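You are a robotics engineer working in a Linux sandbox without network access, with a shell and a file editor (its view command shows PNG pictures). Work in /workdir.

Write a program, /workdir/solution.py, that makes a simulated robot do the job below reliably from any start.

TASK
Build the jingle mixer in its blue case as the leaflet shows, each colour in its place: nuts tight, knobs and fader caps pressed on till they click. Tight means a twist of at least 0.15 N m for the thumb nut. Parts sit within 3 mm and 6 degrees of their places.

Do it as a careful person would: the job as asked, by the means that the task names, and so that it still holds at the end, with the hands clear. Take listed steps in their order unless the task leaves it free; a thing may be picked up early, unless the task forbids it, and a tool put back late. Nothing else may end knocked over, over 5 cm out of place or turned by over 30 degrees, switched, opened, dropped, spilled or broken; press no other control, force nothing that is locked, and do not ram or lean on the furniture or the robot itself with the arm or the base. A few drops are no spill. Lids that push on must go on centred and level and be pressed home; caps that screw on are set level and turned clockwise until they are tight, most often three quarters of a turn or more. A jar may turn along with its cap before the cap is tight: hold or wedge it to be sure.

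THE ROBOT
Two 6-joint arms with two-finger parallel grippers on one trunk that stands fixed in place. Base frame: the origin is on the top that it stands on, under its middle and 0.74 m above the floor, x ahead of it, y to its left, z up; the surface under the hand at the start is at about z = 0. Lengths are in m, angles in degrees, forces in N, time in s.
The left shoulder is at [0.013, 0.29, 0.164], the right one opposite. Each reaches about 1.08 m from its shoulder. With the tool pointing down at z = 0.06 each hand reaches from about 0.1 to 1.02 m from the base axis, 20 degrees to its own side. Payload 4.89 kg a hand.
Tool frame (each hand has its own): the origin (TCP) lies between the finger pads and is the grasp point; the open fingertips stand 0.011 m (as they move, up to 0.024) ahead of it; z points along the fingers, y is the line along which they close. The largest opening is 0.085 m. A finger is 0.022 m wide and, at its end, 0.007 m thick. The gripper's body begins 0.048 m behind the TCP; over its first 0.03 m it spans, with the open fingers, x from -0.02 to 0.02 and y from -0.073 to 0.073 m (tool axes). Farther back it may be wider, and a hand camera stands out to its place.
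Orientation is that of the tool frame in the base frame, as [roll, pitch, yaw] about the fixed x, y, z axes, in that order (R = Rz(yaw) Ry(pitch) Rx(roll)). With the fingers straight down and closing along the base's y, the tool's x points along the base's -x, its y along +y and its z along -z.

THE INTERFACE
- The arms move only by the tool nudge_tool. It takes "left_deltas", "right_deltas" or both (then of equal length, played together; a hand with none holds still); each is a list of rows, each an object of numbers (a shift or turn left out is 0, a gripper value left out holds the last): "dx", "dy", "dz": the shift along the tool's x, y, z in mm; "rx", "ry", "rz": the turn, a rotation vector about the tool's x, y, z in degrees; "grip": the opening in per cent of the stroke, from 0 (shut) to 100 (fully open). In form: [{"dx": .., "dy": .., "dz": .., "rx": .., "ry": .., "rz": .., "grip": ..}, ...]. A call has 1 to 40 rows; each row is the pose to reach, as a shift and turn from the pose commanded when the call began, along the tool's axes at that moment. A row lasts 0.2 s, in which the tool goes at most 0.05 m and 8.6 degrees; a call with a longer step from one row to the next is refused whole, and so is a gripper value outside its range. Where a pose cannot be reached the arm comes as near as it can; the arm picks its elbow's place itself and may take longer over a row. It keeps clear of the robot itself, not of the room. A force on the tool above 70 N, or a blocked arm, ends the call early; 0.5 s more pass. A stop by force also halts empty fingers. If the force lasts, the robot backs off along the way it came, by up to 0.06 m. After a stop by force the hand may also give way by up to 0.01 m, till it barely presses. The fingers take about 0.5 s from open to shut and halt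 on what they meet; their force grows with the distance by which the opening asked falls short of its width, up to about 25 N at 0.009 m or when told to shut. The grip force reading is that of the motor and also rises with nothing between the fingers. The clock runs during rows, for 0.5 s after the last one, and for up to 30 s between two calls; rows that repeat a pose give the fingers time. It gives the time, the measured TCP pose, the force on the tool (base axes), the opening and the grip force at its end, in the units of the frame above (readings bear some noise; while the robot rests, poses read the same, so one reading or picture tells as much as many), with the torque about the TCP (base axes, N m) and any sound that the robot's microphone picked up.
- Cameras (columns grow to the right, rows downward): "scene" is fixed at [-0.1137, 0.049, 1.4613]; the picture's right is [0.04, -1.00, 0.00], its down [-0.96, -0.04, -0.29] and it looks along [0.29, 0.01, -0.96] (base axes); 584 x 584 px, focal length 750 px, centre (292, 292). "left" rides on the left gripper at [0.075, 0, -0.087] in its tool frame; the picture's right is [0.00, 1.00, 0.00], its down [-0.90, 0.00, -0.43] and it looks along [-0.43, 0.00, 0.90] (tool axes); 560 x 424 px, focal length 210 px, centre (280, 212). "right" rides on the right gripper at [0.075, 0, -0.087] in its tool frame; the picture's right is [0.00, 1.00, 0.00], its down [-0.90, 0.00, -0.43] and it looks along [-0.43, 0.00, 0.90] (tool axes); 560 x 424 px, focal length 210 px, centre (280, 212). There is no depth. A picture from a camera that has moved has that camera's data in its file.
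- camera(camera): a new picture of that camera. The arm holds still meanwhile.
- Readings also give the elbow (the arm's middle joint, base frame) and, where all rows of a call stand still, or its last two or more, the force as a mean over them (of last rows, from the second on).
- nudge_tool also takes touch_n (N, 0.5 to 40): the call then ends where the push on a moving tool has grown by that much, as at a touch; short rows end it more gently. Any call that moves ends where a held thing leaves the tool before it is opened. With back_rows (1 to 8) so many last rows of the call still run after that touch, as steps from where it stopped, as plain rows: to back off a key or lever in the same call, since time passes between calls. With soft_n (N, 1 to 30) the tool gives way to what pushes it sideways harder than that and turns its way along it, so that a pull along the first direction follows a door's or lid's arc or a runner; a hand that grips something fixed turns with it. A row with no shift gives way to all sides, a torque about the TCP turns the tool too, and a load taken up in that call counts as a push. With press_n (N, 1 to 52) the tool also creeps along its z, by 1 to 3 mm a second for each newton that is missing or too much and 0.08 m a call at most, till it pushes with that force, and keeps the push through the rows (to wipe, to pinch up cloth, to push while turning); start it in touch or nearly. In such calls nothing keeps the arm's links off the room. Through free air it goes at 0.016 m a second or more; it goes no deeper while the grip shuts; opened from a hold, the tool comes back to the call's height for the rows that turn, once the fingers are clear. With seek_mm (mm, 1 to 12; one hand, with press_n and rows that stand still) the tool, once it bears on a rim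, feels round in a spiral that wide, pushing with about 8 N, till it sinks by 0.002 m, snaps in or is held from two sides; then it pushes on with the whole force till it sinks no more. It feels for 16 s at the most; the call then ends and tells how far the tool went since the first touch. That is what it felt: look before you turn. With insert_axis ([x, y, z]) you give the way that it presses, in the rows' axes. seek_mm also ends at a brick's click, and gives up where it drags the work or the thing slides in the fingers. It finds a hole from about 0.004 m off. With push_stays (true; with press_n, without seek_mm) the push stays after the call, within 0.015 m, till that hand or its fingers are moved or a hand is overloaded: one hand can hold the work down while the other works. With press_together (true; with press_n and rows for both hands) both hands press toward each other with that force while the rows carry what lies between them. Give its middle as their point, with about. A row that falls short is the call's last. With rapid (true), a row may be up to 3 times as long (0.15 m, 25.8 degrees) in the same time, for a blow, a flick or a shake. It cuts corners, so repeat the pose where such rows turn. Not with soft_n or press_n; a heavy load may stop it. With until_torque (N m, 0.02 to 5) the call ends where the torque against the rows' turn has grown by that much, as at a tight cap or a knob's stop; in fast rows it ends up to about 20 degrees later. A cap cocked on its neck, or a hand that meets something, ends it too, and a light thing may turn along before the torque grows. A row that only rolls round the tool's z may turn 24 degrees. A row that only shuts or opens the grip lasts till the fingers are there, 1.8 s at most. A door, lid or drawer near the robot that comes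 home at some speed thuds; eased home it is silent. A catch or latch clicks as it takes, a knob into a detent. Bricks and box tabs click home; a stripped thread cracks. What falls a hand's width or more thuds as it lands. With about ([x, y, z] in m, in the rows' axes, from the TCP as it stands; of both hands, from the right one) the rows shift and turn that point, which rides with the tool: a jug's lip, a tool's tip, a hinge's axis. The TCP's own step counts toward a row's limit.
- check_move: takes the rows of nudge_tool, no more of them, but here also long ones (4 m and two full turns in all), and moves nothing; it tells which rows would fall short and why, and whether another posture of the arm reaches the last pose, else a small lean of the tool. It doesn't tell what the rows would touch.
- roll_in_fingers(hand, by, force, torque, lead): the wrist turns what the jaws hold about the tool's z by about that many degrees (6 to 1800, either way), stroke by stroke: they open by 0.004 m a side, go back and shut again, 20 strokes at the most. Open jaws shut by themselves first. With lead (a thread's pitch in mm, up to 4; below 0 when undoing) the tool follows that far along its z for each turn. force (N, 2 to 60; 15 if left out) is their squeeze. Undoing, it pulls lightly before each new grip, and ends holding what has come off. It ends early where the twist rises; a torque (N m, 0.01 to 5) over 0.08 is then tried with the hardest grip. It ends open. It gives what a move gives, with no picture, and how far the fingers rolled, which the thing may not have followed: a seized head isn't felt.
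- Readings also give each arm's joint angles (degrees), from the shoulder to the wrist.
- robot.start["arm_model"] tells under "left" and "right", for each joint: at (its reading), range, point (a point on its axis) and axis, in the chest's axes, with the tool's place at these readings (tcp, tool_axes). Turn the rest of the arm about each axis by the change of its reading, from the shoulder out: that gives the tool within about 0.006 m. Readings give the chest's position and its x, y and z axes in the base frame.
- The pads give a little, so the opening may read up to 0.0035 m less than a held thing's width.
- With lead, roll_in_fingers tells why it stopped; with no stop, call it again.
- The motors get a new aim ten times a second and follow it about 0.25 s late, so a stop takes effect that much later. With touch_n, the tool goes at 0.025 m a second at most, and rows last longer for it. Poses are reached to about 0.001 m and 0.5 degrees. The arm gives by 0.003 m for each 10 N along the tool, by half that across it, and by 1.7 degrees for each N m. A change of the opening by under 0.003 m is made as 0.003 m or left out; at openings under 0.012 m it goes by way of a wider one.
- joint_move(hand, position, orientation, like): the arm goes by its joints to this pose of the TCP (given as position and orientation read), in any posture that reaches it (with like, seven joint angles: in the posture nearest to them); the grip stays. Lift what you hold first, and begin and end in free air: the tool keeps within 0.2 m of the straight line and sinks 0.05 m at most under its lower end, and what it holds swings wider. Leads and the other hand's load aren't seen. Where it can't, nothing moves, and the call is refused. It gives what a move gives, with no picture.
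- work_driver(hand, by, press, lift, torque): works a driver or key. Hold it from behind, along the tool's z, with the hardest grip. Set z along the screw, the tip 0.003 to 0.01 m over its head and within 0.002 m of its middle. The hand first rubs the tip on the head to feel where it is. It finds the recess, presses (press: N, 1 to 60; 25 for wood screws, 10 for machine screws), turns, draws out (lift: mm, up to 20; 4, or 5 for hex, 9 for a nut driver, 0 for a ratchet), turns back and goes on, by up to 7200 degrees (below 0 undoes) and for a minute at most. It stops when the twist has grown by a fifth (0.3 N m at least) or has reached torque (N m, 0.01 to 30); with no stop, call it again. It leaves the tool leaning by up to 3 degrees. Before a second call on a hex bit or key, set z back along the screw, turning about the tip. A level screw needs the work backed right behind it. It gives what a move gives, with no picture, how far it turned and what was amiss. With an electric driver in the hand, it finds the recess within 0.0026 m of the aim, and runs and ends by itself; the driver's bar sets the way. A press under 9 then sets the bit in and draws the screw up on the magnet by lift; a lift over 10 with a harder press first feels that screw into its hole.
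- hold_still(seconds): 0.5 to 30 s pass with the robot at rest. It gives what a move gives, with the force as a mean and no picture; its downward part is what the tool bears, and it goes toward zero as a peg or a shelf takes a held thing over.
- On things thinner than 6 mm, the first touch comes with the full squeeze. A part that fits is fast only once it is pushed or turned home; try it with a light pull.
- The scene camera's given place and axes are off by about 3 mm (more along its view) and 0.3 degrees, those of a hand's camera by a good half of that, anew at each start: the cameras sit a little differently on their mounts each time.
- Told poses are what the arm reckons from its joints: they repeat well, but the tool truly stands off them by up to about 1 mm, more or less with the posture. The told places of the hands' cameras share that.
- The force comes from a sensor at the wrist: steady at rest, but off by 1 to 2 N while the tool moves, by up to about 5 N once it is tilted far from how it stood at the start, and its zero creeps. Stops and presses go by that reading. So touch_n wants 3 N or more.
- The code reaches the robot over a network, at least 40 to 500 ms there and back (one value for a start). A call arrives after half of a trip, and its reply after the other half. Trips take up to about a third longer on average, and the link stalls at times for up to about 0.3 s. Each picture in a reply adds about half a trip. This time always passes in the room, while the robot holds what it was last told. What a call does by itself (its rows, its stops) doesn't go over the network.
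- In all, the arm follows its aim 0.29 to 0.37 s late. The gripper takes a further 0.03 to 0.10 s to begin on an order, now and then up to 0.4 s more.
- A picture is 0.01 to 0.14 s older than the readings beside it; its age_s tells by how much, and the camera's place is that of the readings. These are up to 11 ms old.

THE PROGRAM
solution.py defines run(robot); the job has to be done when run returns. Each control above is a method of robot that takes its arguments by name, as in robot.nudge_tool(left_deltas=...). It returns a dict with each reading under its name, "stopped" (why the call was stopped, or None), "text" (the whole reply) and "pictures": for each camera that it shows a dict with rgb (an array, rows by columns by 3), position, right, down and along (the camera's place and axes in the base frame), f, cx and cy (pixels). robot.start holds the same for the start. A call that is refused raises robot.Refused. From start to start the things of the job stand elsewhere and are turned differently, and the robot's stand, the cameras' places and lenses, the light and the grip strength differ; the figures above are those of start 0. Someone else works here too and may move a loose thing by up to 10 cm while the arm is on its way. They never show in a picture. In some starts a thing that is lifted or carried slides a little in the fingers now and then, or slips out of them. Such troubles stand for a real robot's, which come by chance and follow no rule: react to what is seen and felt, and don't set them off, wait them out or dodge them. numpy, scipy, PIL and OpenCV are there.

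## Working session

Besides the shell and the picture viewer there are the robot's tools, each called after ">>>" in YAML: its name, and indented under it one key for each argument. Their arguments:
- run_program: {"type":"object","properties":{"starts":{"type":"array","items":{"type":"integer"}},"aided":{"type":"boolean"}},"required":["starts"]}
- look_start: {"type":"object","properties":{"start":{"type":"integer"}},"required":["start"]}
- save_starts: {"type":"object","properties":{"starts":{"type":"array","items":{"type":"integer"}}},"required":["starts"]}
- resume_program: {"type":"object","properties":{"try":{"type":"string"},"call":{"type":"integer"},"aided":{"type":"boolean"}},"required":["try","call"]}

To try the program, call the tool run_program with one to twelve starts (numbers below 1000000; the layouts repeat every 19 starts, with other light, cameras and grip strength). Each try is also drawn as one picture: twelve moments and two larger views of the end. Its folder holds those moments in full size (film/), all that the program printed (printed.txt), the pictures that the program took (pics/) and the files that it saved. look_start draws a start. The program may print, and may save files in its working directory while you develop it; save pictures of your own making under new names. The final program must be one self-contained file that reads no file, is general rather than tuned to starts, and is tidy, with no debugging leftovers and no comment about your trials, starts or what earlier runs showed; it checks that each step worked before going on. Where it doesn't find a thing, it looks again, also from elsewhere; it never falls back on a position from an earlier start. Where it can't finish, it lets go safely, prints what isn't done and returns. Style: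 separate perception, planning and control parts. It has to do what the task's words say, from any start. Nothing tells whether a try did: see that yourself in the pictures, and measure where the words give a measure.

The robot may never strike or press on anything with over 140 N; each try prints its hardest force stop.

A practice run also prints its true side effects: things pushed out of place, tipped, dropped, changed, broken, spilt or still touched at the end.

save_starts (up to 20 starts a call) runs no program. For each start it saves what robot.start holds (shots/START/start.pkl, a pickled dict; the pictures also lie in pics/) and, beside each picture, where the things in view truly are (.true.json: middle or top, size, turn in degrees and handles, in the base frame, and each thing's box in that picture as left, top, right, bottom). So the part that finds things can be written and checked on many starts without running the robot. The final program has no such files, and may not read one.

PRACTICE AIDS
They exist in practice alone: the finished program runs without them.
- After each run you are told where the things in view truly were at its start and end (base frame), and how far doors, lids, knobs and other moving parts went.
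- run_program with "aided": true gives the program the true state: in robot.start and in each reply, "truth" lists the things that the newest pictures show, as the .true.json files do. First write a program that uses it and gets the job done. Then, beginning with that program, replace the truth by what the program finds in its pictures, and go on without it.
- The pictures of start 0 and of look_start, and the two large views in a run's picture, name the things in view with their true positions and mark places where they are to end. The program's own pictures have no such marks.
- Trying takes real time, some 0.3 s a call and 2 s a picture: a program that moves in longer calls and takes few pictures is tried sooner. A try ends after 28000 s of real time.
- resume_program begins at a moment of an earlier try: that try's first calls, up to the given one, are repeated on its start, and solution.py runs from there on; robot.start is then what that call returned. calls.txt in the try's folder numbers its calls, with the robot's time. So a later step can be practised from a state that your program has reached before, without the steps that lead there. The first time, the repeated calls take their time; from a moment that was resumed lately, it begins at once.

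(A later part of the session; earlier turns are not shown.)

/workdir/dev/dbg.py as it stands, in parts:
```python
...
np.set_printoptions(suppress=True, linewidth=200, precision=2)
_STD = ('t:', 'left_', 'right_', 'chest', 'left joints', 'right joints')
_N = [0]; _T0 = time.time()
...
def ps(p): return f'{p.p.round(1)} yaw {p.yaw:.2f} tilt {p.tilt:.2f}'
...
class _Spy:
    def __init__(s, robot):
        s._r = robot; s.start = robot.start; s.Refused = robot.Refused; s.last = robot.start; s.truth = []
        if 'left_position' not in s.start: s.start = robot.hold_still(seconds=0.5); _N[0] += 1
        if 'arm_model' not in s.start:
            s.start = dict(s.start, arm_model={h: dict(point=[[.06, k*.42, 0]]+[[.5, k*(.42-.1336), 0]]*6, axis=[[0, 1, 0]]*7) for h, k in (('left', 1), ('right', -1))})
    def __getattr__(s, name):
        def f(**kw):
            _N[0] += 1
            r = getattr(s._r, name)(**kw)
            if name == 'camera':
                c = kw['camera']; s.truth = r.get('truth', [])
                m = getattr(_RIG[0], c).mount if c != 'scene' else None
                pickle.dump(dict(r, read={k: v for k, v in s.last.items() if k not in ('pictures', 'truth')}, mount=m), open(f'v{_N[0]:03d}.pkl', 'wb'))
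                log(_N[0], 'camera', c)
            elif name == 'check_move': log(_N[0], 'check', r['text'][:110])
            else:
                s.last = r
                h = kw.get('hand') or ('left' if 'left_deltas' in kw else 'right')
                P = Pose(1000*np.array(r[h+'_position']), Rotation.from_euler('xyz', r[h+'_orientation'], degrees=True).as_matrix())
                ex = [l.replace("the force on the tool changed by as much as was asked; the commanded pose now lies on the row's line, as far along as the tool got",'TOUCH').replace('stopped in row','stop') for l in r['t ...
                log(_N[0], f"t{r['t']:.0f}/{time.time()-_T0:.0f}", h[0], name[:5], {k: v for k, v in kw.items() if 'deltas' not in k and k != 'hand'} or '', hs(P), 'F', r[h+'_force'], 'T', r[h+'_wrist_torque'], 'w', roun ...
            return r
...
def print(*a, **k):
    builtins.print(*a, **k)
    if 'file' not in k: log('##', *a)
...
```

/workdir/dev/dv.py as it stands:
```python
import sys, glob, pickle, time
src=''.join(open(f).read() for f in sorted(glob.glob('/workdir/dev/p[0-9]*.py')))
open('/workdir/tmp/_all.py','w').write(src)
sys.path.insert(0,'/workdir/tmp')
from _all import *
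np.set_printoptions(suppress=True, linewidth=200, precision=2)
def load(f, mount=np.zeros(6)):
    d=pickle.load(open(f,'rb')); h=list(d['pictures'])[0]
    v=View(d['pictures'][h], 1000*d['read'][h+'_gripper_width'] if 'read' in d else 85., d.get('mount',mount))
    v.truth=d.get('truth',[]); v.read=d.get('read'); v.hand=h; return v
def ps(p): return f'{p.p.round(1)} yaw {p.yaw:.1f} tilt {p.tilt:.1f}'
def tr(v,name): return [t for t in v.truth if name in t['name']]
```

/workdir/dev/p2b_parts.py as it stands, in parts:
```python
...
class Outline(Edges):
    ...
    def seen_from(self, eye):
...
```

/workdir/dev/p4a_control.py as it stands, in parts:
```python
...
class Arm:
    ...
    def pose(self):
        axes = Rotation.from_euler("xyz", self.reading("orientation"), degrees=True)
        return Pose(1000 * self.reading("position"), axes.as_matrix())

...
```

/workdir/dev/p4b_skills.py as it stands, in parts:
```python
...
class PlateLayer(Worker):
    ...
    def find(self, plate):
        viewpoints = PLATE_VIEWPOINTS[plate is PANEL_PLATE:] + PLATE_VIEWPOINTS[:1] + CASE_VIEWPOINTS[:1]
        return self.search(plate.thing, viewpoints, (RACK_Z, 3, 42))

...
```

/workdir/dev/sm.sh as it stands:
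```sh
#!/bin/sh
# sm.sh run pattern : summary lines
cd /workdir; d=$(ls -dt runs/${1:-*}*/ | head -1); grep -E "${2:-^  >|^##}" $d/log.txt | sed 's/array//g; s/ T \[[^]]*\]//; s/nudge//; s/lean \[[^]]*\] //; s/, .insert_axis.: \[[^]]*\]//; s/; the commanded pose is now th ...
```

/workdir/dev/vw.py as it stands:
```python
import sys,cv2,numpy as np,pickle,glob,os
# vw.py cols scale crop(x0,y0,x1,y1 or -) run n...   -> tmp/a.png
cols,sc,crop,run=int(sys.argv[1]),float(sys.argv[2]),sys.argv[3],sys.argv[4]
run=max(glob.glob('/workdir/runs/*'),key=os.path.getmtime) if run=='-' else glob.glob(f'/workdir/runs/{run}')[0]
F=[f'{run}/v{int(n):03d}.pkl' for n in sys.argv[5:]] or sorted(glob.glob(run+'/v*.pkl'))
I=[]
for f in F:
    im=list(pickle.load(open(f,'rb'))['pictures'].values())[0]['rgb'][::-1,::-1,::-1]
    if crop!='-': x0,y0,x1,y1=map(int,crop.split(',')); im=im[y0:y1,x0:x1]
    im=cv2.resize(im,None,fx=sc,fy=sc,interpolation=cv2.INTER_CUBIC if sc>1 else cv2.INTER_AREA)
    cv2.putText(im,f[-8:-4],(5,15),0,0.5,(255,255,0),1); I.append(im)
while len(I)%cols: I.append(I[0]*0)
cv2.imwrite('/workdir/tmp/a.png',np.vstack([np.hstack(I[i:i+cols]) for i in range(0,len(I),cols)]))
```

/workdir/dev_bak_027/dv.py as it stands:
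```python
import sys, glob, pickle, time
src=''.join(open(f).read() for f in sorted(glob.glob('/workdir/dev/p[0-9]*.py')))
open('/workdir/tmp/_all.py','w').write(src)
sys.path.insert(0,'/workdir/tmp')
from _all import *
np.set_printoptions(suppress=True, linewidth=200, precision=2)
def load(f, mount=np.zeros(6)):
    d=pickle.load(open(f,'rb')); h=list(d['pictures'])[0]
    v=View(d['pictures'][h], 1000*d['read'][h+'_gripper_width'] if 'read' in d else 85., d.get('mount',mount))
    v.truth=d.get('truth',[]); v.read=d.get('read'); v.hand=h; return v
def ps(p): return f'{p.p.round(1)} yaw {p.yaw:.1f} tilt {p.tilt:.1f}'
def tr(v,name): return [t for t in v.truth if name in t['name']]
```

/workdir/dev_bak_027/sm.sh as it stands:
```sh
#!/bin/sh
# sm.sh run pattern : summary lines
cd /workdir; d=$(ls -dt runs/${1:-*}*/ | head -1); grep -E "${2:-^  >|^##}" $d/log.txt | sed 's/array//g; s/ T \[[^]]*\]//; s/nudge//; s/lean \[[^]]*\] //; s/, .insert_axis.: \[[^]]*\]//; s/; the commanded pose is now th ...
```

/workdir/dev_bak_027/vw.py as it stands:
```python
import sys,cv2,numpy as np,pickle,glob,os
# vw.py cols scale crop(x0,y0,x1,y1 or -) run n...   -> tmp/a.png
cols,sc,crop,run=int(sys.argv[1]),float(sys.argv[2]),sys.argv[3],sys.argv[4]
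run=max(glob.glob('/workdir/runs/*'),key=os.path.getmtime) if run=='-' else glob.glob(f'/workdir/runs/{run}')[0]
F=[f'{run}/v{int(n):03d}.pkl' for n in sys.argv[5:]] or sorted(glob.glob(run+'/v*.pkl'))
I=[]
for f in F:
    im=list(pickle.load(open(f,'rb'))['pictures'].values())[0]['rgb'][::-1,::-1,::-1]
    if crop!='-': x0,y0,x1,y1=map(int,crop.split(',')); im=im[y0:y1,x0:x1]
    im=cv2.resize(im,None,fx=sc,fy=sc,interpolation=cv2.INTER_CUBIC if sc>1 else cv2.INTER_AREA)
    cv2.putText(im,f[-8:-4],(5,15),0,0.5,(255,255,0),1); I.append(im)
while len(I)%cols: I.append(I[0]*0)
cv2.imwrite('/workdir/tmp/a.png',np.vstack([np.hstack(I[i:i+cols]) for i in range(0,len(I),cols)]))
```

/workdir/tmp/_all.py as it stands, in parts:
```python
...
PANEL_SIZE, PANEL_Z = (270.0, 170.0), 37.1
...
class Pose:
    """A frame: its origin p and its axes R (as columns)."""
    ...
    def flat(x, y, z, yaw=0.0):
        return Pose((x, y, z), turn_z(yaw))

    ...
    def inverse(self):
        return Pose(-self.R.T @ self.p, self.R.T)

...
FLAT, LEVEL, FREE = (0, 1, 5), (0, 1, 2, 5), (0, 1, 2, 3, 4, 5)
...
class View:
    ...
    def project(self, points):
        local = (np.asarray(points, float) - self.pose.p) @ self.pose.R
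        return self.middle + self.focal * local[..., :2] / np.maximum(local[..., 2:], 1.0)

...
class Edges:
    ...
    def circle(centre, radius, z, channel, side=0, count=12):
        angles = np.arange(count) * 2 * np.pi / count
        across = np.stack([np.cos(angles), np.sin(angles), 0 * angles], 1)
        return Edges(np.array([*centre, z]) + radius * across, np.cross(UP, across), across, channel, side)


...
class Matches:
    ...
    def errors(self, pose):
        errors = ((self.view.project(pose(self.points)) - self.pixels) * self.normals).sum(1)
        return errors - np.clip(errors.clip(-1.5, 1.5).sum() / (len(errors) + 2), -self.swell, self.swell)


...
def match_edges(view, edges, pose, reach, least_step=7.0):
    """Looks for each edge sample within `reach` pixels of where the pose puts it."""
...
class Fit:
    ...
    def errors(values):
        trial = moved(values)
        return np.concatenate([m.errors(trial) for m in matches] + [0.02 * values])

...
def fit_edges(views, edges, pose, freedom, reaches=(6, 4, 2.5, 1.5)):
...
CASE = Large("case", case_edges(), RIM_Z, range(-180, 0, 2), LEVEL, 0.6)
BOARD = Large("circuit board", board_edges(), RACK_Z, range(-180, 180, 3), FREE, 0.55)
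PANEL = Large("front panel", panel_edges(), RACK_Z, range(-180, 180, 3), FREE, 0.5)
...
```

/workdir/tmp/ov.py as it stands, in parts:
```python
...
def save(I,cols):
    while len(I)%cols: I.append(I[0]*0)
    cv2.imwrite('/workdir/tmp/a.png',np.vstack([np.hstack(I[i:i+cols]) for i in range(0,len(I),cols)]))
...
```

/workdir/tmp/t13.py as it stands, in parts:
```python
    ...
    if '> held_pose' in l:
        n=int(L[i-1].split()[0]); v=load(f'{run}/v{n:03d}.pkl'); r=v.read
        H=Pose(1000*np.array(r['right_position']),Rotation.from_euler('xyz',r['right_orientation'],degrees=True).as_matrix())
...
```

```bash
cd /workdir; dev/sm.sh 028_start26 '.' 230 | awk '/search \(.circuit/{f=1} f' | head -32; dev/sm.sh 028_start26 '.' 230 | awk '/search \(.front/{f=1} f' | head -34; cat tmp/ov.py
```

```text
 > search ('circuit board', '[226.7 473.5 18.2] yaw -93.80 tilt 0.22')
49 check every row is in reach
50 t80/65 l [273.4 474. 125.2] yaw -3.5 F [0.0, -0.6, 0.8] w 24.1 0.1 ['head pan, tilt: [18.2, 64.8]']
51 camera left
52 t82/67 l [255.9 475.3 85.3] yaw -3.9 F [0.4, -0.6, 1.4] w 24.1 0.0 ['head pan, tilt: [18.2, 64.8]']
53 t84/68 l {'touch_n': 4.5} [244.5 476.3 60.4] yaw -3.8 F [0.5, -0.2, 0.2] w 24.1 0.1 ['head pan, tilt: [18.2, 64.8]']
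54 t86/69 l [244.6 476.3 60.5] yaw -3.8 F [0.8, -0.1, 0.5] w 5.9 39.5 ['head pan, tilt: [18.2, 64.8]']
55 t88/71 l [244.6 476.3 122.6] yaw -3.8 F [0.4, 0.2, -1.8] w 5.9 39.8 ['head pan, tilt: [18.2, 64.8]']
56 camera left
## Setback: the circuit board has slid in the fingers.
57 t92/75 l [357.3 475.9 122. ] yaw -3.9 F [0.3, 0.7, -0.6] w 5.9 40.6 ['head pan, tilt: [18.2, 64.8]']
58 t95/80 l {'touch_n': 4.5} [357.8 476.4 85.6] yaw -4.0 F [0.7, 0.5, 0.2] w 5.9 39.9 ['head pan, tilt: [18.2, 64.8]', 'stop 15 (left hand): TOUCH']
59 t97/82 l [357.2 476.1 85.6] yaw -4.0 F [0.4, 0.3, 0.7] w 18.2 0.0 ['head pan, tilt: [18.2, 64.8]']
60 t98/83 l [377.1 475.2 130.2] yaw -4.0 F [0.1, 0.0, 0.2] w 18.2 0.1 ['head pan, tilt: [18.2, 64.8]']
61 t101/84 l [258.5 110.8 169.7] yaw -0.2 F [0.5, 0.2, 0.2] w 85.1 0.1 ['head pan, tilt: [18.2, 64.8]']
62 camera left
 > search ('case', '[220. 110.7 0.2] yaw -89.92')
63 t104/88 l [339.1 419.7 239.9] yaw -0.2 F [-0.2, -0.9, 0.5] w 85.1 0.0 ['head pan, tilt: [18.2, 64.8]']
64 camera left
 > search ('circuit board', '[347.1 473.3 41. ] yaw -95.91 tilt 16.21')
65 check every row is in reach
66 t107/91 l [344.2 478.8 156.5] yaw -5.8 F [0.5, -0.3, 0.9] w 23.8 0.1 ['head pan, tilt: [18.2, 64.8]']
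67 camera left
68 t109/93 l [347.5 477.8 114.9] yaw -5.8 F [0.4, 0.0, 0.5] w 23.8 0.0 ['head pan, tilt: [18.2, 64.8]']
69 t111/94 l {'touch_n': 4.5} [348.2 478.1 87.1] yaw -5.8 F [-0.2, -0.5, 0.6] w 23.8 0.0 ['head pan, tilt: [18.2, 64.8]']
70 t112/96 l [348.2 478.2 87.2] yaw -5.8 F [0.0, -0.1, 0.4] w 5.9 39.5 ['head pan, tilt: [18.2, 64.8]']
71 t114/99 l [348.1 477.7 124.8] yaw -5.8 F [0.0, -0.1, -1.3] w 5.9 39.4 ['head pan, tilt: [18.2, 64.8]']
72 camera left
 > measure_hold ('[346.5 473.6 79.2] yaw -95.99 tilt 16.00', [('circuit board', [0.343, 0.474], -96.0, 16, [0.053, 0.131])])
73 t117/102 l [333. 404.5 123.7] yaw 0.2 F [0.6, -0.7, -1.5] w 5.9 39.8 ['head pan, tilt: [18.2, 64.8]']
74 camera right
75 t121/109 l [233.6 114. 123.9] yaw 0.2 F [-0.4, 0.4, -1.6] w 5.9 39.9 ['head pan, tilt: [18.2, 64.8]']
 > search ('front panel', '[472.3 428.2 18.8] yaw -8.37 tilt 2.01')
162 check every row is in reach
163 t262/250 l [360. 465.2 114.7] yaw 81.4 F [-0.3, 0.4, 0.7] w 28.4 0.2 ['head pan, tilt: [18.2, 64.8]']
164 camera left
165 t264/253 l [359.2 464.9 72.5] yaw 81.4 F [-0.1, -0.3, 1.2] w 28.4 0.0 ['head pan, tilt: [18.2, 64.8]']
166 t266/254 l {'touch_n': 4.5} [358.9 463.9 48.4] yaw 81.4 F [-0.3, -0.3, 0.8] w 28.4 0.0 ['head pan, tilt: [18.2, 64.8]']
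167 t268/256 l {'touch_n': 4.5} [358.2 463.6 42.9] yaw 81.4 F [1.6, 0.2, 1.8] w 28.4 0.2 ['head pan, tilt: [18.2, 64.8]']
168 t270/257 l [358.4 463.8 43.6] yaw 81.4 F [0.3, -0.5, 4.1] w 9.6 41.0 ['head pan, tilt: [18.2, 64.8]']
169 t272/260 l [358.2 463.6 103.5] yaw 81.5 F [0.0, -0.5, -3.2] w 9.6 40.6 ['head pan, tilt: [18.2, 64.8]']
170 camera left
 > measure_hold ('[472.7 427.1 75.1] yaw -8.53 tilt 2.02', [('front panel', [0.473, 0.427], -9.0, 2, [0.067, 0.102])])
171 t278/265 l [339.1 521.4 104.3] yaw 0.3 F [1.0, -0.7, -2.3] w 9.9 40.1 ['head pan, tilt: [18.2, 64.8]']
172 camera right
173 t282/270 l [239.3 230.8 103.8] yaw 0.1 F [0.4, -0.3, -2.7] w 9.9 40.7 ['head pan, tilt: [18.2, 64.8]']
174 camera left
 > measure_hold ('[220.7 112.1 77.9] yaw -89.87 tilt 0.92', [('circuit board', [0.22, 0.111], -90.0, 0, [0.02, 0.051]), ('front panel', [0.221, 0.112], -90.0, 1, [0.072, 0.102])])
175 t284/273 l [239.4 230.2 84.2] yaw 0.1 F [0.4, 0.3, -2.3] w 9.9 40.6 ['head pan, tilt: [18.2, 64.8]']
176 camera left
 > measure_hold ('[220.9 111.4 60.2] yaw -89.81 tilt 0.26', [('circuit board', [0.22, 0.111], -90.0, 0, [0.02, 0.051]), ('front panel', [0.221, 0.111], -90.0, 0, [0.057, 0.083])])
177 t286/275 l [239.9 230.2 80.5] yaw 0.1 F [0.1, 0.2, -3.0] w 9.9 41.3 ['head pan, tilt: [18.2, 64.8]']
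178 t287/276 l [239. 229.9 80.5] yaw 0.1 F [0.6, -0.3, -2.7] w 9.9 40.6 ['head pan, tilt: [18.2, 64.8]']
179 t290/279 l {'touch_n': 4.5} [239.4 229.8 61.5] yaw 0.1 F [0.6, -0.4, -2.0] w 9.9 41.1 ['head pan, tilt: [18.2, 64.8]', 'stop 11 (left hand): TOUCH']
180 camera left
 > measure_hold ('[220.7 110.7 38.8] yaw -89.79 tilt 0.65', [('circuit board', [0.22, 0.111], -90.0, 0, [0.02, 0.051]), ('front panel', [0.221, 0.11], -90.0, 1, [0.034, 0.062])])
181 t292/281 l [239.5 229.7 61.7] yaw 0.1 F [0.1, -0.7, 1.0] w 22.1 0.0 ['head pan, tilt: [18.2, 64.8]']
182 t294/282 l [240.6 231. 130.2] yaw 0.1 F [0.7, -0.4, 0.0] w 22.1 0.1 ['head pan, tilt: [18.2, 64.8]']
183 t295/283 l [260. 110.2 150.1] yaw 0.0 F [0.1, 0.1, 1.4] w 85.1 0.0 ['head pan, tilt: [18.2, 64.8]']
184 camera left
## Setback: the front panel does not lie flat in its place.
185 t297/285 l [260. 110.3 150.1] yaw 0.0 F [-0.2, -0.3, 1.6] w 85.1 0.1 ['head pan, tilt: [18.2, 64.8]']
186 t298/285 l [260. 110. 170.3] yaw 0.0 F [0.2, -0.5, 0.5] w 85.1 0.0 ['head pan, tilt: [18.2, 64.8]']
187 camera left
 > search ('case', '[220.9 109.6 6.4] yaw -89.87')
188 t302/289 l [540.6 419.5 280. ] yaw -0.0 F [0.1, -0.7, 0.8] w 85.1 0.0 ['head pan, tilt: [18.2, 64.8]']
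import sys; sys.path.insert(0,'/workdir/dev')
from dv import *
W=pickle.load(open('/workdir/tmp/W.pkl','rb'))
def true_parts(v):
    for t in v.truth:
        n=t['name']
        for k,key in ((PAD,'pad'),(NUT,'nut'),(KNOB,'knob'),(CAP,'cap')):
            if key in n and 'mixer' not in n:
                yield Part(k,'ochre' if k is NUT else n.split()[0],Pose.flat(1000*t['centre'][0],1000*t['centre'][1],1000*t['foot_top_z'][0],t['yaw']))
def crop(v,part,S=7,H=18,pts=True,label=''):
    c=v.project(part.middle).round().astype(int)
    im=cv2.copyMakeBorder(v.rgb.astype(np.uint8),200,200,200,200,0)[c[1]-H+200:c[1]+H+200,c[0]-H+200:c[0]+H+200]
    im=cv2.resize(im,None,fx=S,fy=S,interpolation=cv2.INTER_CUBIC)[...,::-1].copy()
    f=lambda p:tuple((((p-c+H)+0.5)*S-0.5).round().astype(int).tolist())
    if pts:
        E=WHITE_TOP if part.colour=="white" else OUTLINES[part.kind]
        for p in v.project(part.pose(E.points[E.seen_from(part.pose.inverse()(v.pose.p))])): cv2.circle(im,f(p),2,(0,0,0),-1)
        for p in match_edges(v,E,part.pose,2.5).pixels: cv2.circle(im,f(p),1,(255,255,0),-1)
    cv2.putText(im,label or f'{part.quality:.2f}',(3,14),0,0.5,(255,0,255),1)
    return im
def save(I,cols):
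    while len(I)%cols: I.append(I[0]*0)
    cv2.imwrite('/workdir/tmp/a.png',np.vstack([np.hstack(I[i:i+cols]) for i in range(0,len(I),cols)]))
if __name__=='__main__':
    I=[]
    for s,r in ((3,1),(7,2),(12,1),(16,1)):
        v=load(f'survey/{s}/R{r}.pkl',W[s]['mount']); seen=set()
        for p in true_parts(v):
            if (p.kind,p.colour) in seen or p.colour in('purple','blue'): continue
            seen.add((p.kind,p.colour))
            q=fit_part(v,p.kind,p.colour,p.pose); print(s,p.kind.name,p.colour,(q.pose.p-p.pose.p).round(1),round(q.pose.yaw-p.pose.yaw),round(q.quality,2))
            I.append(crop(v,q))
    save(I,6)
```

```bash
cd /workdir; sed -i "s/_STD = ('t:', /_STD = ('t:', 'head pan', /" dev/dbg.py; sed -i "s/s\/array\/\/g;/s\/array\/\/g; s\/.head pan, tilt: \\\\[[^]]*\\\\].,\\\\?\/\/; s\/ \\\\[\\\\]\/\/;/" dev/sm.sh; cat > tmp/big.py <<'E'
from ov import *
def draw(v,things,S=1.4,label=''):
    im=cv2.resize(v.rgb.astype(np.uint8),None,fx=S,fy=S,interpolation=cv2.INTER_CUBIC)[...,::-1].copy()
    f=lambda p:tuple(((p+0.5)*S-0.5).round().astype(int).tolist())
    for E,P in things:
        for p in v.project(P(E.points[E.seen_from(P.inverse()(v.pose.p))])): cv2.circle(im,f(p),2,(0,0,255),-1)
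        m=match_edges(v,E,P,1.5)
        for p in m.pixels[abs(m.errors(P))<0.7]: cv2.circle(im,f(p),2,(255,255,0),-1)
    im=im[::-1,::-1].copy(); cv2.putText(im,label,(3,16),0,0.6,(255,0,255),2); return im
def V(run,n): return load(glob.glob(f'/workdir/runs/{run}*')[0]+f'/v{n:03d}.pkl')
def handof(v):
    r=v.read; return Pose(1000*np.array(r[v.hand+'_position']),Rotation.from_euler('xyz',r[v.hand+'_orientation'],degrees=True).as_matrix())
E
cat > tmp/t14.py <<'E'
from big import *
I=[]
v=V('028_start23',58); P=CASE.find(v); print(ps(P)); f=fit_edges([v],CASE.edges,P,LEVEL); print(f.share,f.count)
g=fit_edges([v],CASE.edges,Pose.flat(270.5,60.5,0,-90),LEVEL); print(ps(g.pose),g.share,g.count)
I.append(draw(v,[(CASE.edges,P)],label='23/58'))
v=V('028_start26',56); print(tr(v,'board')); P=Pose.flat(226.7,473.5,80,-93.8); g=fit_edges([v],BOARD.edges,P,FREE,(12,8,5,3,2,1.5)); print(ps(g.pose),g.share,g.count)
I.append(draw(v,[(BOARD.edges,g.pose)],label='26/56'))
for n in (180,184):
    v=V('028_start26',n); print(tr(v,'panel'),tr(v,'pad')); P=Pose.flat(220,110,PANEL_Z,-90); g=fit_edges([v],PANEL.edges,P,FREE); print(ps(g.pose),g.share,g.count)
    I.append(draw(v,[(PANEL.edges,g.pose)],label=f'26/{n}'))
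save(I,2)
E
cd tmp; python t14.py
```

```text
[266.6  71.5  -7.6] yaw -90.2 tilt 0.0
0.8972602739726028 131
[266.6  71.5  -7.6] yaw -90.2 tilt 0.0 0.8972602739726028 131
[{'name': 'circuit board', 'centre': [0.232, 0.474, 0.09], 'size': [0.259, 0.159, 0.031], 'yaw': -95.0, 'tilt': 24, 'foot_top_z': [0.037, 0.143]}]
[235.9 474.9  72.2] yaw -93.2 tilt 3.4 0.16467065868263472 55
[{'name': 'front panel', 'centre': [0.221, 0.11, 0.048], 'size': [0.27, 0.17, 0.025], 'yaw': -90.0, 'tilt': 1, 'foot_top_z': [0.034, 0.062]}] [{'name': 'green jingle pad', 'centre': [0.216, 0.071, 0.034], 'size': [0.032, 0.032, 0.022], 'yaw': 0.0, 'tilt': 0, 'foot_top_z': [0.023, 0.045]}, {'name': 'orange jingle pad', 'centre': [0.217, 0.028, 0.034], 'size': [0.032, 0.032, 0.022], 'yaw': -180.0, 'tilt': 0, 'foot_top_z': [0.023, 0.045]}, {'name': 'purple jingle pad', 'centre': [0.174, 0.071, 0.034], 'size': [0.032, 0.032, 0.022], 'yaw': -88.0, 'tilt': 0, 'foot_top_z': [0.023, 0.045]}, {'name': 'white jingle pad', 'centre': [0.174, 0.029, 0.034], 'size': [0.032, 0.032, 0.022], 'yaw': 180.0, 'tilt': 0, 'foot_top_z': [0.023, 0.045]}]
[220.7 110.7  38.8] yaw -89.8 tilt 0.6 0.8787878787878788 232
[{'name': 'front panel', 'centre': [0.221, 0.11, 0.048], 'size': [0.27, 0.17, 0.025], 'yaw': -90.0, 'tilt': 1, 'foot_top_z': [0.034, 0.062]}] [{'name': 'green jingle pad', 'centre': [0.216, 0.071, 0.034], 'size': [0.032, 0.032, 0.022], 'yaw': 0.0, 'tilt': 0, 'foot_top_z': [0.023, 0.045]}, {'name': 'orange jingle pad', 'centre': [0.217, 0.028, 0.034], 'size': [0.032, 0.032, 0.022], 'yaw': -180.0, 'tilt': 0, 'foot_top_z': [0.023, 0.045]}, {'name': 'purple jingle pad', 'centre': [0.174, 0.071, 0.034], 'size': [0.032, 0.032, 0.022], 'yaw': -88.0, 'tilt': 0, 'foot_top_z': [0.023, 0.045]}, {'name': 'white jingle pad',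 'centre': [0.174, 0.029, 0.034], 'size': [0.032, 0.032, 0.022], 'yaw': 180.0, 'tilt': 0, 'foot_top_z': [0.023, 0.045]}]
[220.6 110.7  39.2] yaw -89.8 tilt 0.7 0.8583333333333333 412
```

View /workdir/tmp/a.png

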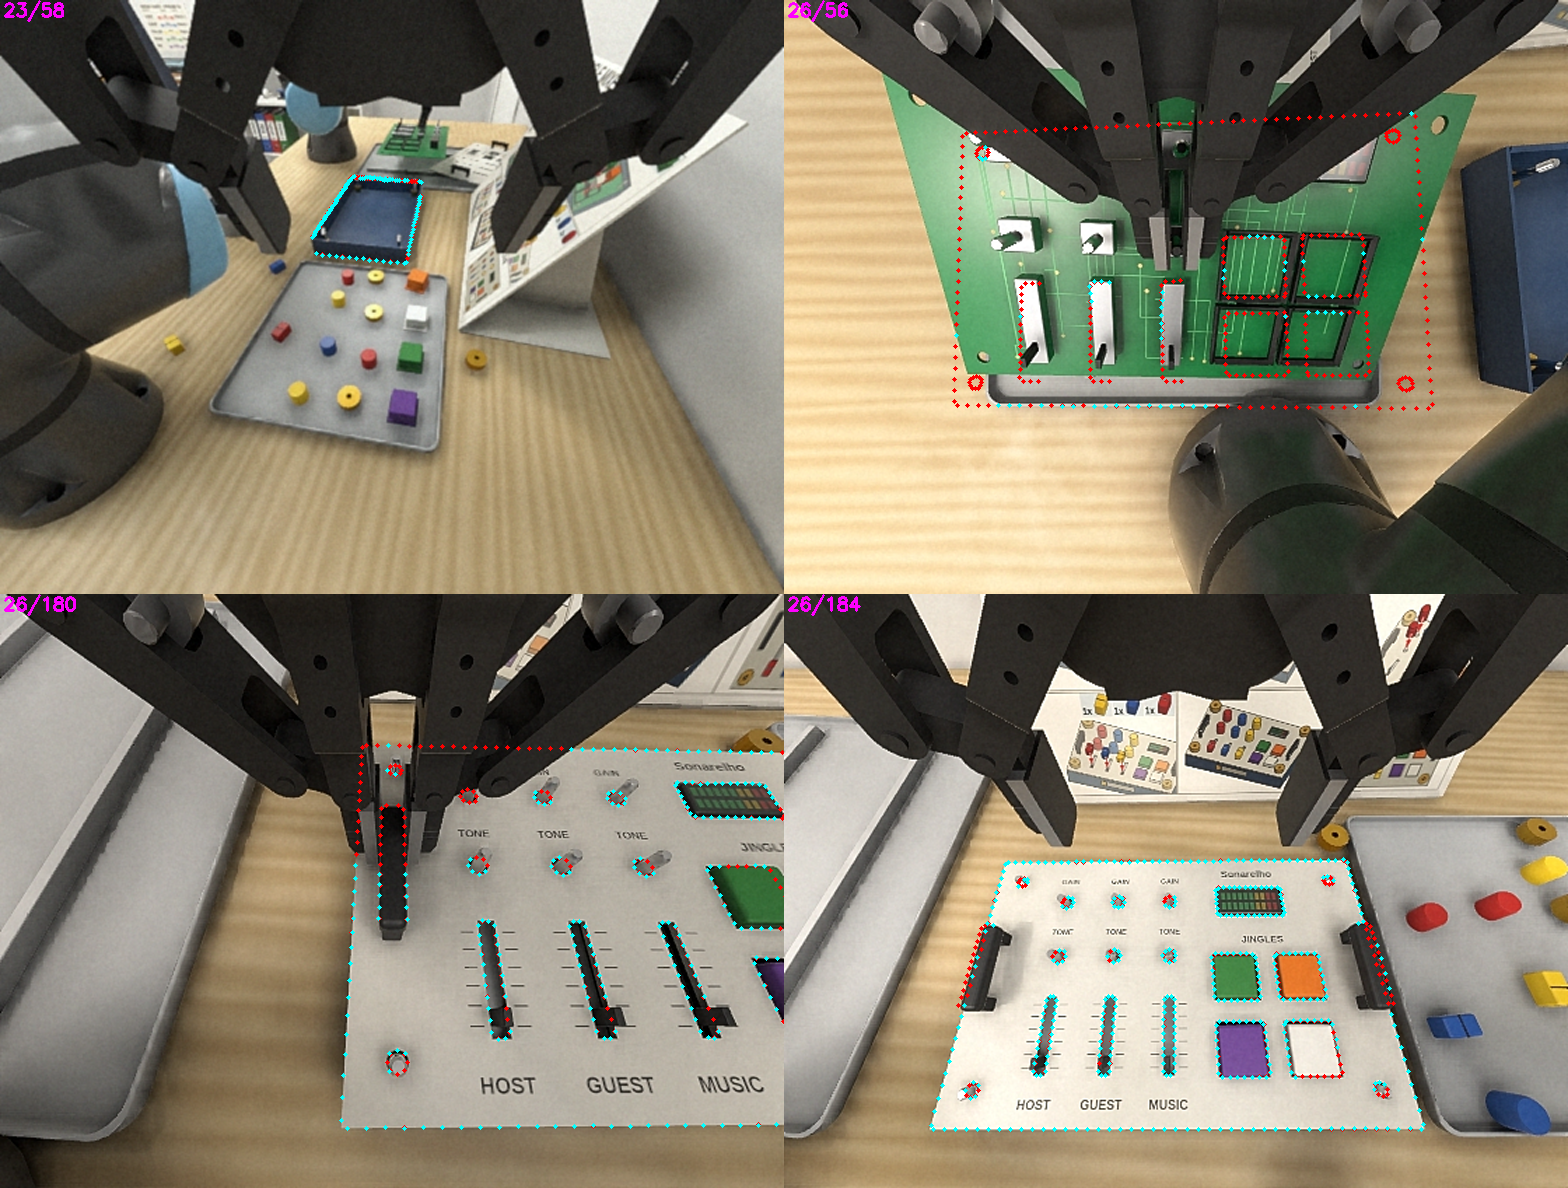

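```bash
cd /workdir; dev/sm.sh 028_start26 '.' 200 | grep -n -B32 -m1 "could not get" | cut -c1-200; dev/sm.sh 028_start26 'approach|offer|held_pose|shows_f' 220
```

```text
425-339 check every row is in reach
426-340 t666/683 r [ 310. -160.9 200. ] yaw 0.1 F [0.0, -0.1, 0.5] w 84.8 0.1
427-341 camera right
428- > note_parts (8, 10)
429-342 check every row is in reach
430-343 t672/686 r [349.7 -39. 69.5] yaw 90.0 F [0.2, 0.0, 1.1] w 44.9 0.0
431-344 camera right
432- > note_parts (3, 10)
433-345 check every row is in reach
434-346 t676/689 r [ 309.6 -160.3 200.1] yaw 0.1 F [-0.1, 0.7, 0.4] w 84.8 0.0
435-347 camera right
436- > note_parts (8, 10)
437-348 check every row is in reach
438-349 t681/693 r [349.5 -39.2 70.2] yaw 90.0 F [0.1, 0.0, 1.1] w 44.9 0.0
439-350 camera right
440- > note_parts (3, 10)
441-351 check every row is in reach
442-352 t686/696 r [ 309.7 -160.4 200.1] yaw 0.0 F [0.0, 0.3, 1.0] w 84.8 0.1
443-353 camera right
444- > note_parts (8, 10)
445-354 check every row is in reach
446-355 t691/699 r [349.2 -38.8 69.7] yaw 90.0 F [0.4, 0.0, 0.9] w 44.9 0.2
447-356 camera right
448- > note_parts (2, 10)
449-357 check every row is in reach
450-358 t695/702 r [ 309.7 -160.9 200.3] yaw 0.1 F [0.2, -0.1, 1.0] w 84.8 0.2
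451-359 camera right
452- > note_parts (8, 10)
453-360 check every row is in reach
454-361 t700/705 r [349.4 -39.1 69.9] yaw 90.2 F [-0.2, -0.4, 0.2] w 44.9 0.1
455-362 camera right
456- > note_parts (3, 10)
457:## Setback: the hand could not get at a ochre thumb nut.
 > approach ('green', 'pad', '[ 410. -202.2 0. ] yaw 7.23', 0.89, True, [('green jingle pad', [0.411, -0.204], 97.0, 0, [0.0, 0.022])])
 > held_pose ('pad', ([-0.11, -0. , 34.3 ]), (([0.78, 0. , 0. ]), 0.54, 15))
 > offer (22.5, ([0.07, 0.09, 0.1 ]))
 > shows_filled (True, (([-0.14, -0.44, 0. ]), 0.2, 0.81, [('green jingle pad', [0.216, 0.071], 0.0, 0, [0.023, 0.045])]))
 > approach ('orange', 'pad', '[334.7 -93. 4. ] yaw 0.21', 0.94, True, [('orange jingle pad', [0.335, -0.094], -90.0, 0, [0.004, 0.026])])
 > held_pose ('pad', ([ 0.52, 0. , 34.5 ]), (([0.53, 0. , 0. ]), 0.93, 26))
 > offer (22.6, ([0.1 , 0.01, 0.2 ]))
 > shows_filled (True, (([-1.65, -0.21, 0. ]), 0.3, 0.78, [('orange jingle pad', [0.215, 0.028], -180.0, 0, [0.023, 0.045])]))
 > approach ('purple', 'pad', '[ 334.9 -284.9 4. ] yaw -0.29', 0.93, True, [('purple jingle pad', [0.335, -0.286], -90.0, 0, [0.004, 0.026])])
 > held_pose ('pad', ([ 0.23, -0. , 33.6 ]), (([0.11, 0. , 0. ]), 0.81, 22))
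 > offer (26.6, ([0.36, 0.29, 4.2 ]))
 > shows_filled (True, (([-0.92, 1.09, 0. ]), 1.8, 0.67, [('purple jingle pad', [0.173, 0.071], -89.0, 0, [0.023, 0.045])]))
 > approach ('white', 'pad', '[ 333.9 -156.7 4. ] yaw 89.87', 0.95, True, [('white jingle pad', [0.335, -0.158], -90.0, 0, [0.004, 0.026])])
 > held_pose ('pad', ([ 0.66, 0. , 34.6 ]), (([-1.49, 0. , 0. ]), 0.96, 26))
 > offer (22.4, ([-0.02, 0.16, -0. ]))
 > shows_filled (True, (([-0.18, 0.83, 0. ]), 0.4, 0.8, [('white jingle pad', [0.174, 0.029], 180.0, 0, [0.023, 0.045])]))
 > approach ('ochre', 'thumb nut', '[ 274.4 -221.3 4. ] yaw 0.00', 0.9, True, [('thumb nut', [0.275, -0.222], -90.0, 0, [0.004, 0.018])])
 > held_pose ('thumb nut', ([ 0.01, -0. , 28.2 ]), (([-0.11, 0. , 0. ]), 0.54, 7))
 > offer (43.0, ([-0.08, 0.25, 5.7 ]))
 > shows_filled (True, (([-0.19, 0.96, 0. ]), 0.0, 0.97, [('thumb nut', [0.152, 0.227], -84.0, 0, [0.037, 0.051])]))
 > approach ('ochre', 'thumb nut', '[ 274.5 -285.3 4. ] yaw 0.00', 0.8, True, [('thumb nut', [0.275, -0.286], -90.0, 0, [0.004, 0.018])])
 > held_pose ('thumb nut', ([-0.13, 0. , 28.1 ]), (([-0.06, 0. , 0. ]), 0.93, 13))
 > offer (44.1, ([-0.52, 0.31, 6.8 ]))
 > shows_filled (True, (([-0.77, 0.89, 0. ]), 0.0, 0.93, [('thumb nut', [0.287, -0.008], 138.0, 0, [0.037, 0.051])]))
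 > approach ('ochre', 'thumb nut', '[ 354.9 -231.4 4. ] yaw 0.00', 0.8, True, [('thumb nut', [0.354, -0.232], 162.0, 0, [0.004, 0.018])])
 > held_pose ('thumb nut', ([ 0.74, 0. , 27.6 ]), (([1.38, 0. , 0. ]), 0.86, 12))
 > offer (44.6, ([-0.31, 0.64, 7.31]))
 > shows_filled (True, (([-0.86, 0.85, 0. ]), 0.0, 0.9, [('thumb nut', [0.287, 0.226], 150.0, 0, [0.037, 0.051])]))
```

```bash
cd /workdir; dev/sm.sh 028_start26 '.' 200 | grep -B1 "held_pose ('pad" | grep camera; python dev/vw.py 2 1.4 - 028_start26 344 341 $(dev/sm.sh 028_start26 '.' 200 | grep -B1 "held_pose ('pad" | grep camera | head -1 | cut -d' ' -f1) 51
```

```text
102 camera right
116 camera right
133 camera right
148 camera right
```

View /workdir/tmp/a.png

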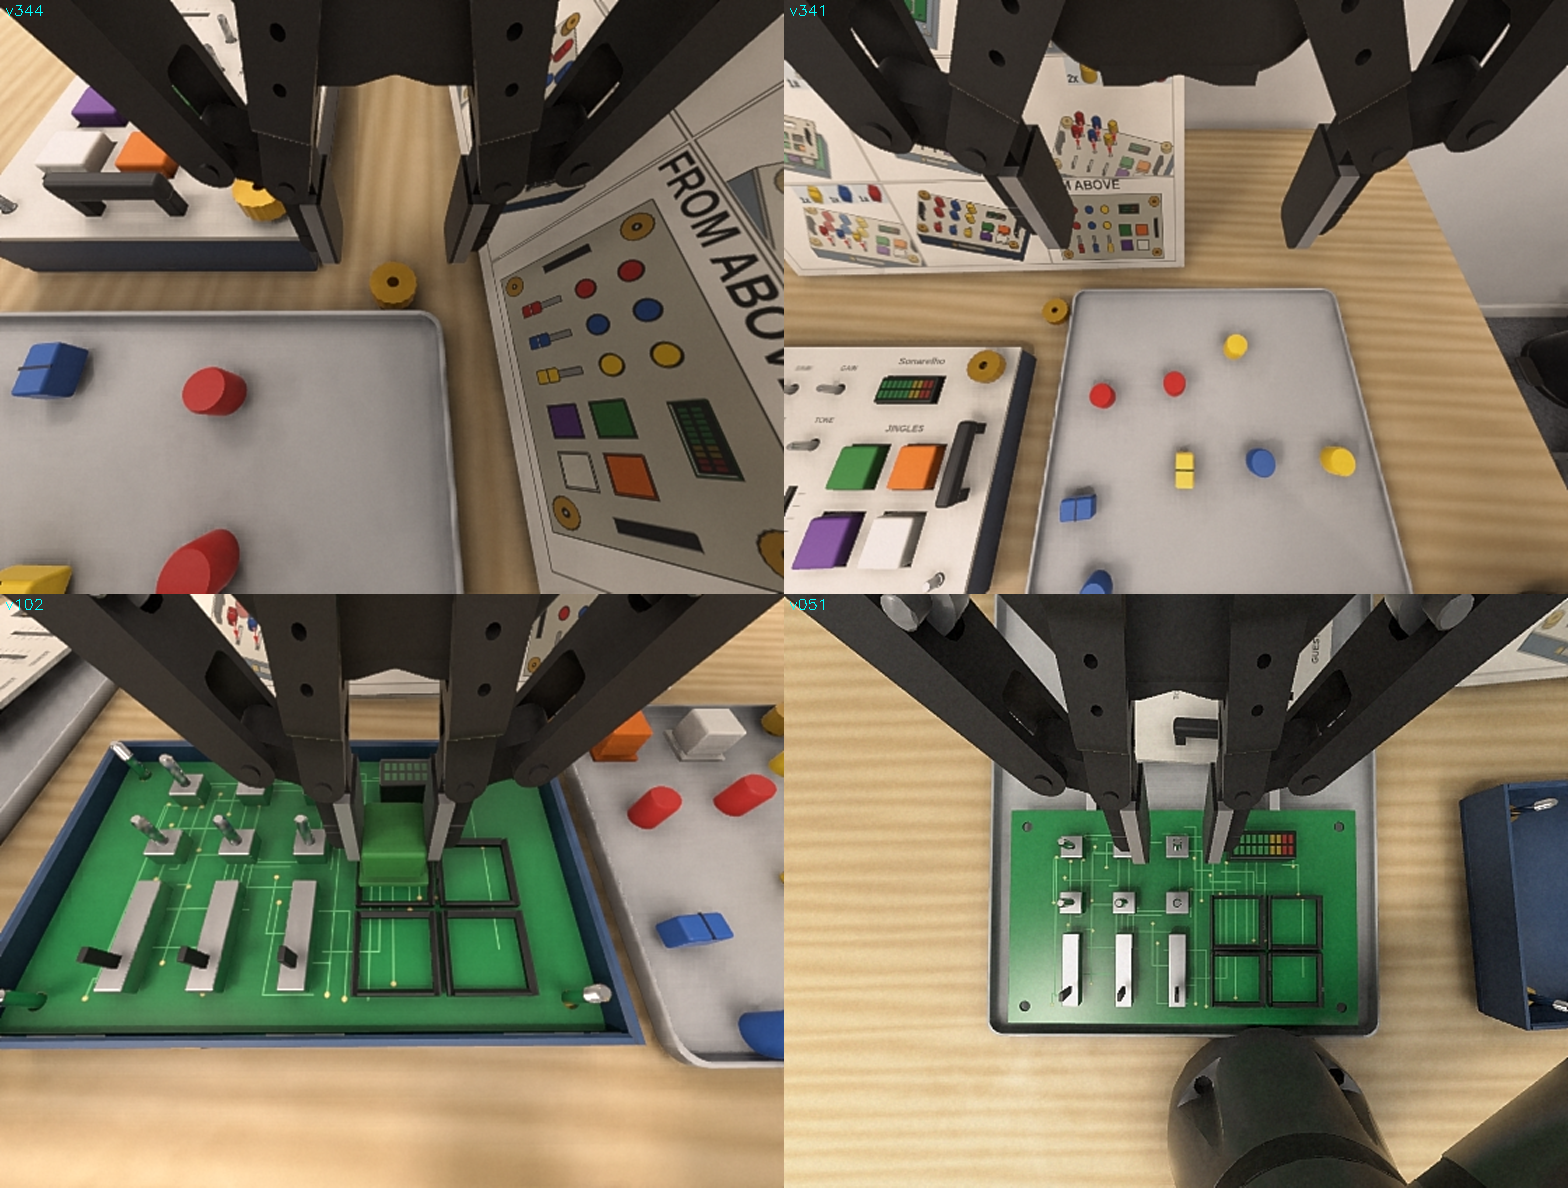

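```bash
cd /workdir; ls dev tmp | tr '\n' ' '; echo; ls runs | tr '\n' ' '; echo; ls runs/005*/ | head -20 | tr '\n' ' '; grep -l -i "board" dev/e*.py dev/*/*.py 2>/dev/null
```

```text
dev: ba.py cam.py dbg.py dv.py lg.sh lib0.py lib1.py mk.sh p1_common.py p2a_views.py p2b_parts.py p2c_bench.py p3a_reach.py p3b_plans.py p4a_control.py p4b_skills.py p5_job.py sm.sh vw.py  tmp: W.pkl _all.py a.png b.png ba1.py ba2.py big.py e1.py e10.py e2.py e3.py e4.py e5.py e6.py e7.py e8.py e9.py grid.py leaf.pkl m0.png m1.png m2.png m3.png mont.py o.py ov.py parts.pkl t1.py t10.py t11.py t12.py t13.py t14.py t2.py t3.py t4.py t5.py t6.py t7.py t8.py t9.py tr.py 
002_start1 003_start0 004_start0 005_start0 006_start0 007_start0 008_start1 008_start2 008_start3 008_start4 008_start5 008_start6 008_start7 008_start8 008_start9 009_start10 009_start11 009_start12 009_start13 009_start14 009_start15 009_start16 009_start17 009_start18 009_start19 010_start19 011_start19 012_start0 013_start0 014_start0 015_start0 016_start0 017_start0 018_start0 019_start0 020_start0 021_start0 022_start0 023_start0 024_start0 025_start0 026_start0 027_start0 028_start23 028_start26 028_start31 028_start33 
calls.txt film film.png pics printed.txt solution.py 
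```

```bash
cd /workdir; for r in 012 013 014 015; do echo == $r; tail -32 runs/${r}_start0/solution.py | cut -c1-190; done | head -110; head -30 runs/012_start0/printed.txt | cut -c1-200
```

```text
== 012
    b.move(b.aim.at_height(345),hand_pose((380,-400,300)))
    CASE.freedom=LEVEL
    case=CASE.find(a.look()).pose; log(ps(case))
    case=calib(a,CASE,case).pose; log('case',ps(case))
    a.move(hand_pose((340,420,200)),rest=1); board=BOARD.find(a.look()).pose; log('board',ps(board)); truth('board')
    g=hand_pose(board((-4,10,43)),board.yaw+90)
    a.move(g.raised(50),grip=25,rest=1); board=BOARD.track([a.look()],board).pose; log('board',ps(board))
    g=hand_pose(board((-4,10,43.5)),board.yaw+90)
    a.move(g,step=10,touch_n=5); a.grip(0); a.move(g.raised(50),step=10,rest=1)
    f=BOARD.track([a.look()],board.raised(50)); held=a.pose.inverse()@f.pose; log(ps(f.pose),f.share)
    goal=case.at_height(22)
    a.move(goal.raised(35)@held.inverse(),step=25,rest=2)
    v=a.look(); f=BOARD.track([v],a.pose@held); held=a.pose.inverse()@f.pose; log(ps(f.pose),f.share); truth('board')
    f=fit_edges([v],CASE.edges,case,FLAT); log('case',ps(f.pose),f.share,f.count)
    a.move(goal.raised(30)@held.inverse())
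    a.move(goal.raised(-3)@held.inverse(),step=2,touch_n=4)
    a.grip(25); a.move(a.aim.at_height(120),rest=1)
    board=BOARD.track([a.look()],goal).pose; log('board',ps(board)); truth('board')
    a.grip(85)
    board=calib(a,BOARD,board).pose; log('board',ps(board))
    a.move(hand_pose((380,450,250)))
    b.move(hand_pose((330,-100,250)))
    log('case',ps(calib(b,CASE,case).pose))
    board=calib(b,BOARD,board).pose; log('board',ps(board))
    for y,fr in ((-208,0),(-80,1),(-272,2),(-144,3)):
        g=hand_pose((370.5,y,35))
        b.move(g.at_height(100),grip=45,rest=1); b.look(); b.move(g,step=10,touch_n=5); b.grip(0)
        t=hand_pose(board((*FRAMES[fr],31)),board.yaw+90)
        b.move(g.at_height(95),t.at_height(95),t.raised(8),rest=1); b.look()
        b.move(t.raised(-4),step=2,touch_n=4); b.grip(33); b.move(b.aim.at_height(100),rest=1); b.look()
    truth('pad')
    b.move(hand_pose((330,-100,250)),hand_pose((380,-400,300)))
== 013
    a.mount=calibrate_mount(V,T.edges,pose); log('mount',a.mount)
    for v in V: f=T.track([v],pose,FREE); log(ps(f.pose),f.share)
    log('board',ps(BOARD.track(V,pose.at_height(22)).pose))
    return T.track(V,pose)
def run(robot):
    rig=Rig(robot); a,b=rig.left,rig.right
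    case=Pose.flat(269.2,109.6,0,-90)
    b.move(hand_pose((330,-100,250)),grip=85); calib(b,CASE,case)
    rng=np.random.default_rng(0)
    for i in range(4):
        t=hand_pose(np.array([270,30,150])+rng.uniform(-20,20,3),rng.uniform(-5,5))
        b.move(t,rest=1)
        for j in range(3):
            e=np.r_[t.p-b.pose.p, rotation_vector(t.R@b.pose.R.T)]; log('err',e)
            g=b.aim.nudged(e*(j>0)); b.follow([g.nudged(np.array([4,4,4,2,2,2.])),g,g])
        log('err',np.r_[t.p-b.pose.p, rotation_vector(t.R@b.pose.R.T)])
    b.move(hand_pose((330,-100,250)),hand_pose((380,-400,300)))
    case=calib(a,CASE,case).pose; log('case',ps(case))
    a.move(hand_pose((400,420,250)),hand_pose((540,420,250)),rest=1); P=PANEL.find(a.look()).pose; log(ps(P))
    gr=lambda P:P@hand_pose((119,18,23.5),90)
    a.move(gr(P).raised(60),grip=28,rest=1); P=PANEL.track([a.look()],P).pose; log(ps(P))
    a.move(gr(P).raised(6),step=10,touch_n=5); a.move(gr(P).raised(-2),step=1,touch_n=4); a.grip(0)
    held=a.pose.inverse()@P
    a.move(a.aim.raised(60),step=6,rest=2)
    f=PANEL.track([a.look()],a.pose@held); held=a.pose.inverse()@f.pose; log(ps(f.pose),f.share,f.count); truth('panel')
    goal=case.at_height(36)
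    a.move(Pose.flat(380,400,85,P.yaw)@held.inverse(),Pose.flat(300,380,85,-90)@held.inverse(),goal.at_height(85)@held.inverse(),step=20,turn=6,rest=2)
    for z in (65,58):
        f=PANEL.track([a.look()],a.pose@held); held=a.pose.inverse()@f.pose; log(ps(f.pose),f.share,f.count); truth('panel')
        a.move(goal.at_height(z)@held.inverse(),step=5,rest=2)
    f=PANEL.track([a.look()],a.pose@held); held=a.pose.inverse()@f.pose; log(ps(f.pose),f.share,f.count); truth('panel')
    log('held',held.p,rotation_vector(held.R))
== 014
        a.move(hand_pose(np.r_[pose.p[:2],z]+(dx,dy,0), yaw,pitch), rest=1); V.append(a.look())
    a.mount=calibrate_mount(V,T.edges,pose); log('mount',a.mount)
    for v in V: f=T.track([v],pose,FREE); log(ps(f.pose),f.share)
    return T.track(V,pose)
def run(robot):
    rig=Rig(robot); a,b=rig.left,rig.right
    case=Pose.flat(269.2,109.6,0,-90)
    b.move(hand_pose((330,-100,250)),grip=85); calib(b,CASE,case)
    rng=np.random.default_rng(0)
    for i in range(4):
        t=hand_pose(np.array([270,30,150])+rng.uniform(-20,20,3),rng.uniform(-5,5))
        b.move(t,rest=1)
        for j in range(3):
            e=np.r_[t.p-b.pose.p, rotation_vector(t.R@b.pose.R.T)]; log('err',e)
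            g=b.aim.nudged(e*(j>0)); b.follow([g.nudged(np.array([4,4,4,2,2,2.])),g,g])
        log('err',np.r_[t.p-b.pose.p, rotation_vector(t.R@b.pose.R.T)])
    b.move(hand_pose((330,-100,250)),hand_pose((380,-400,300)))
    case=calib(a,CASE,case).pose; log('case',ps(case))
    a.move(hand_pose((400,420,250)),hand_pose((540,420,250)),rest=1); P=PANEL.find(a.look()).pose; log(ps(P))
    gr=lambda P:P@hand_pose((119,18,23.5),90)
    a.move(gr(P).raised(60),grip=28,rest=1); P=PANEL.track([a.look()],P).pose; log(ps(P))
    a.move(gr(P).raised(6),step=10,touch_n=5); a.move(gr(P).raised(-2),step=1,touch_n=4); a.grip(0)
    held=a.pose.inverse()@P
    a.move(a.aim.raised(60),step=6,rest=2)
    f=PANEL.track([a.look()],a.pose@held); held=a.pose.inverse()@f.pose; log(ps(f.pose),f.share,f.count); truth('panel')
    goal=case.at_height(36)
    a.move(Pose.flat(380,400,85,P.yaw)@held.inverse(),Pose.flat(300,380,85,-90)@held.inverse(),goal.at_height(85)@held.inverse(),step=20,turn=6,rest=2)
    for z in (65,58):
        f=PANEL.track([a.look()],a.pose@held); held=a.pose.inverse()@f.pose; log(ps(f.pose),f.share,f.count); truth('panel')
        a.move(goal.at_height(z)@held.inverse(),step=5,rest=2)
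    f=PANEL.track([a.look()],a.pose@held); held=a.pose.inverse()@f.pose; log(ps(f.pose),f.share,f.count); truth('panel')
    log('held',held.p,rotation_vector(held.R))
== 015
                h = kw.get('hand') or ('left' if 'left_deltas' in kw else 'right')
                P = Pose(1000*np.array(r[h+'_position']), Rotation.from_euler('xyz', r[h+'_orientation'], degrees=True).as_matrix())
                ex = [l.replace("the force on the tool changed by as much as was asked; the commanded pose now lies on the row's line, as far along as the tool got",'TOUCH').replace('stopped
                log(_N[0], f"t{r['t']:.0f}", h[0], name[:5], {k: v for k, v in kw.items() if 'deltas' not in k and k != 'hand'} or '', hs(P), 'F', r[h+'_force'], 'T', r[h+'_wrist_torque'], '
            return r
        return f
_RIG = [None]
_init = Rig.__init__
def _new(s, robot): _RIG[0] = s; _init(s, _Spy(robot))
Rig.__init__ = _new
```

```bash
cd /workdir; python dev/vw.py 2 4 40,80,240,220 028_start26 102 116 133 148
```

```text
(no output)
```

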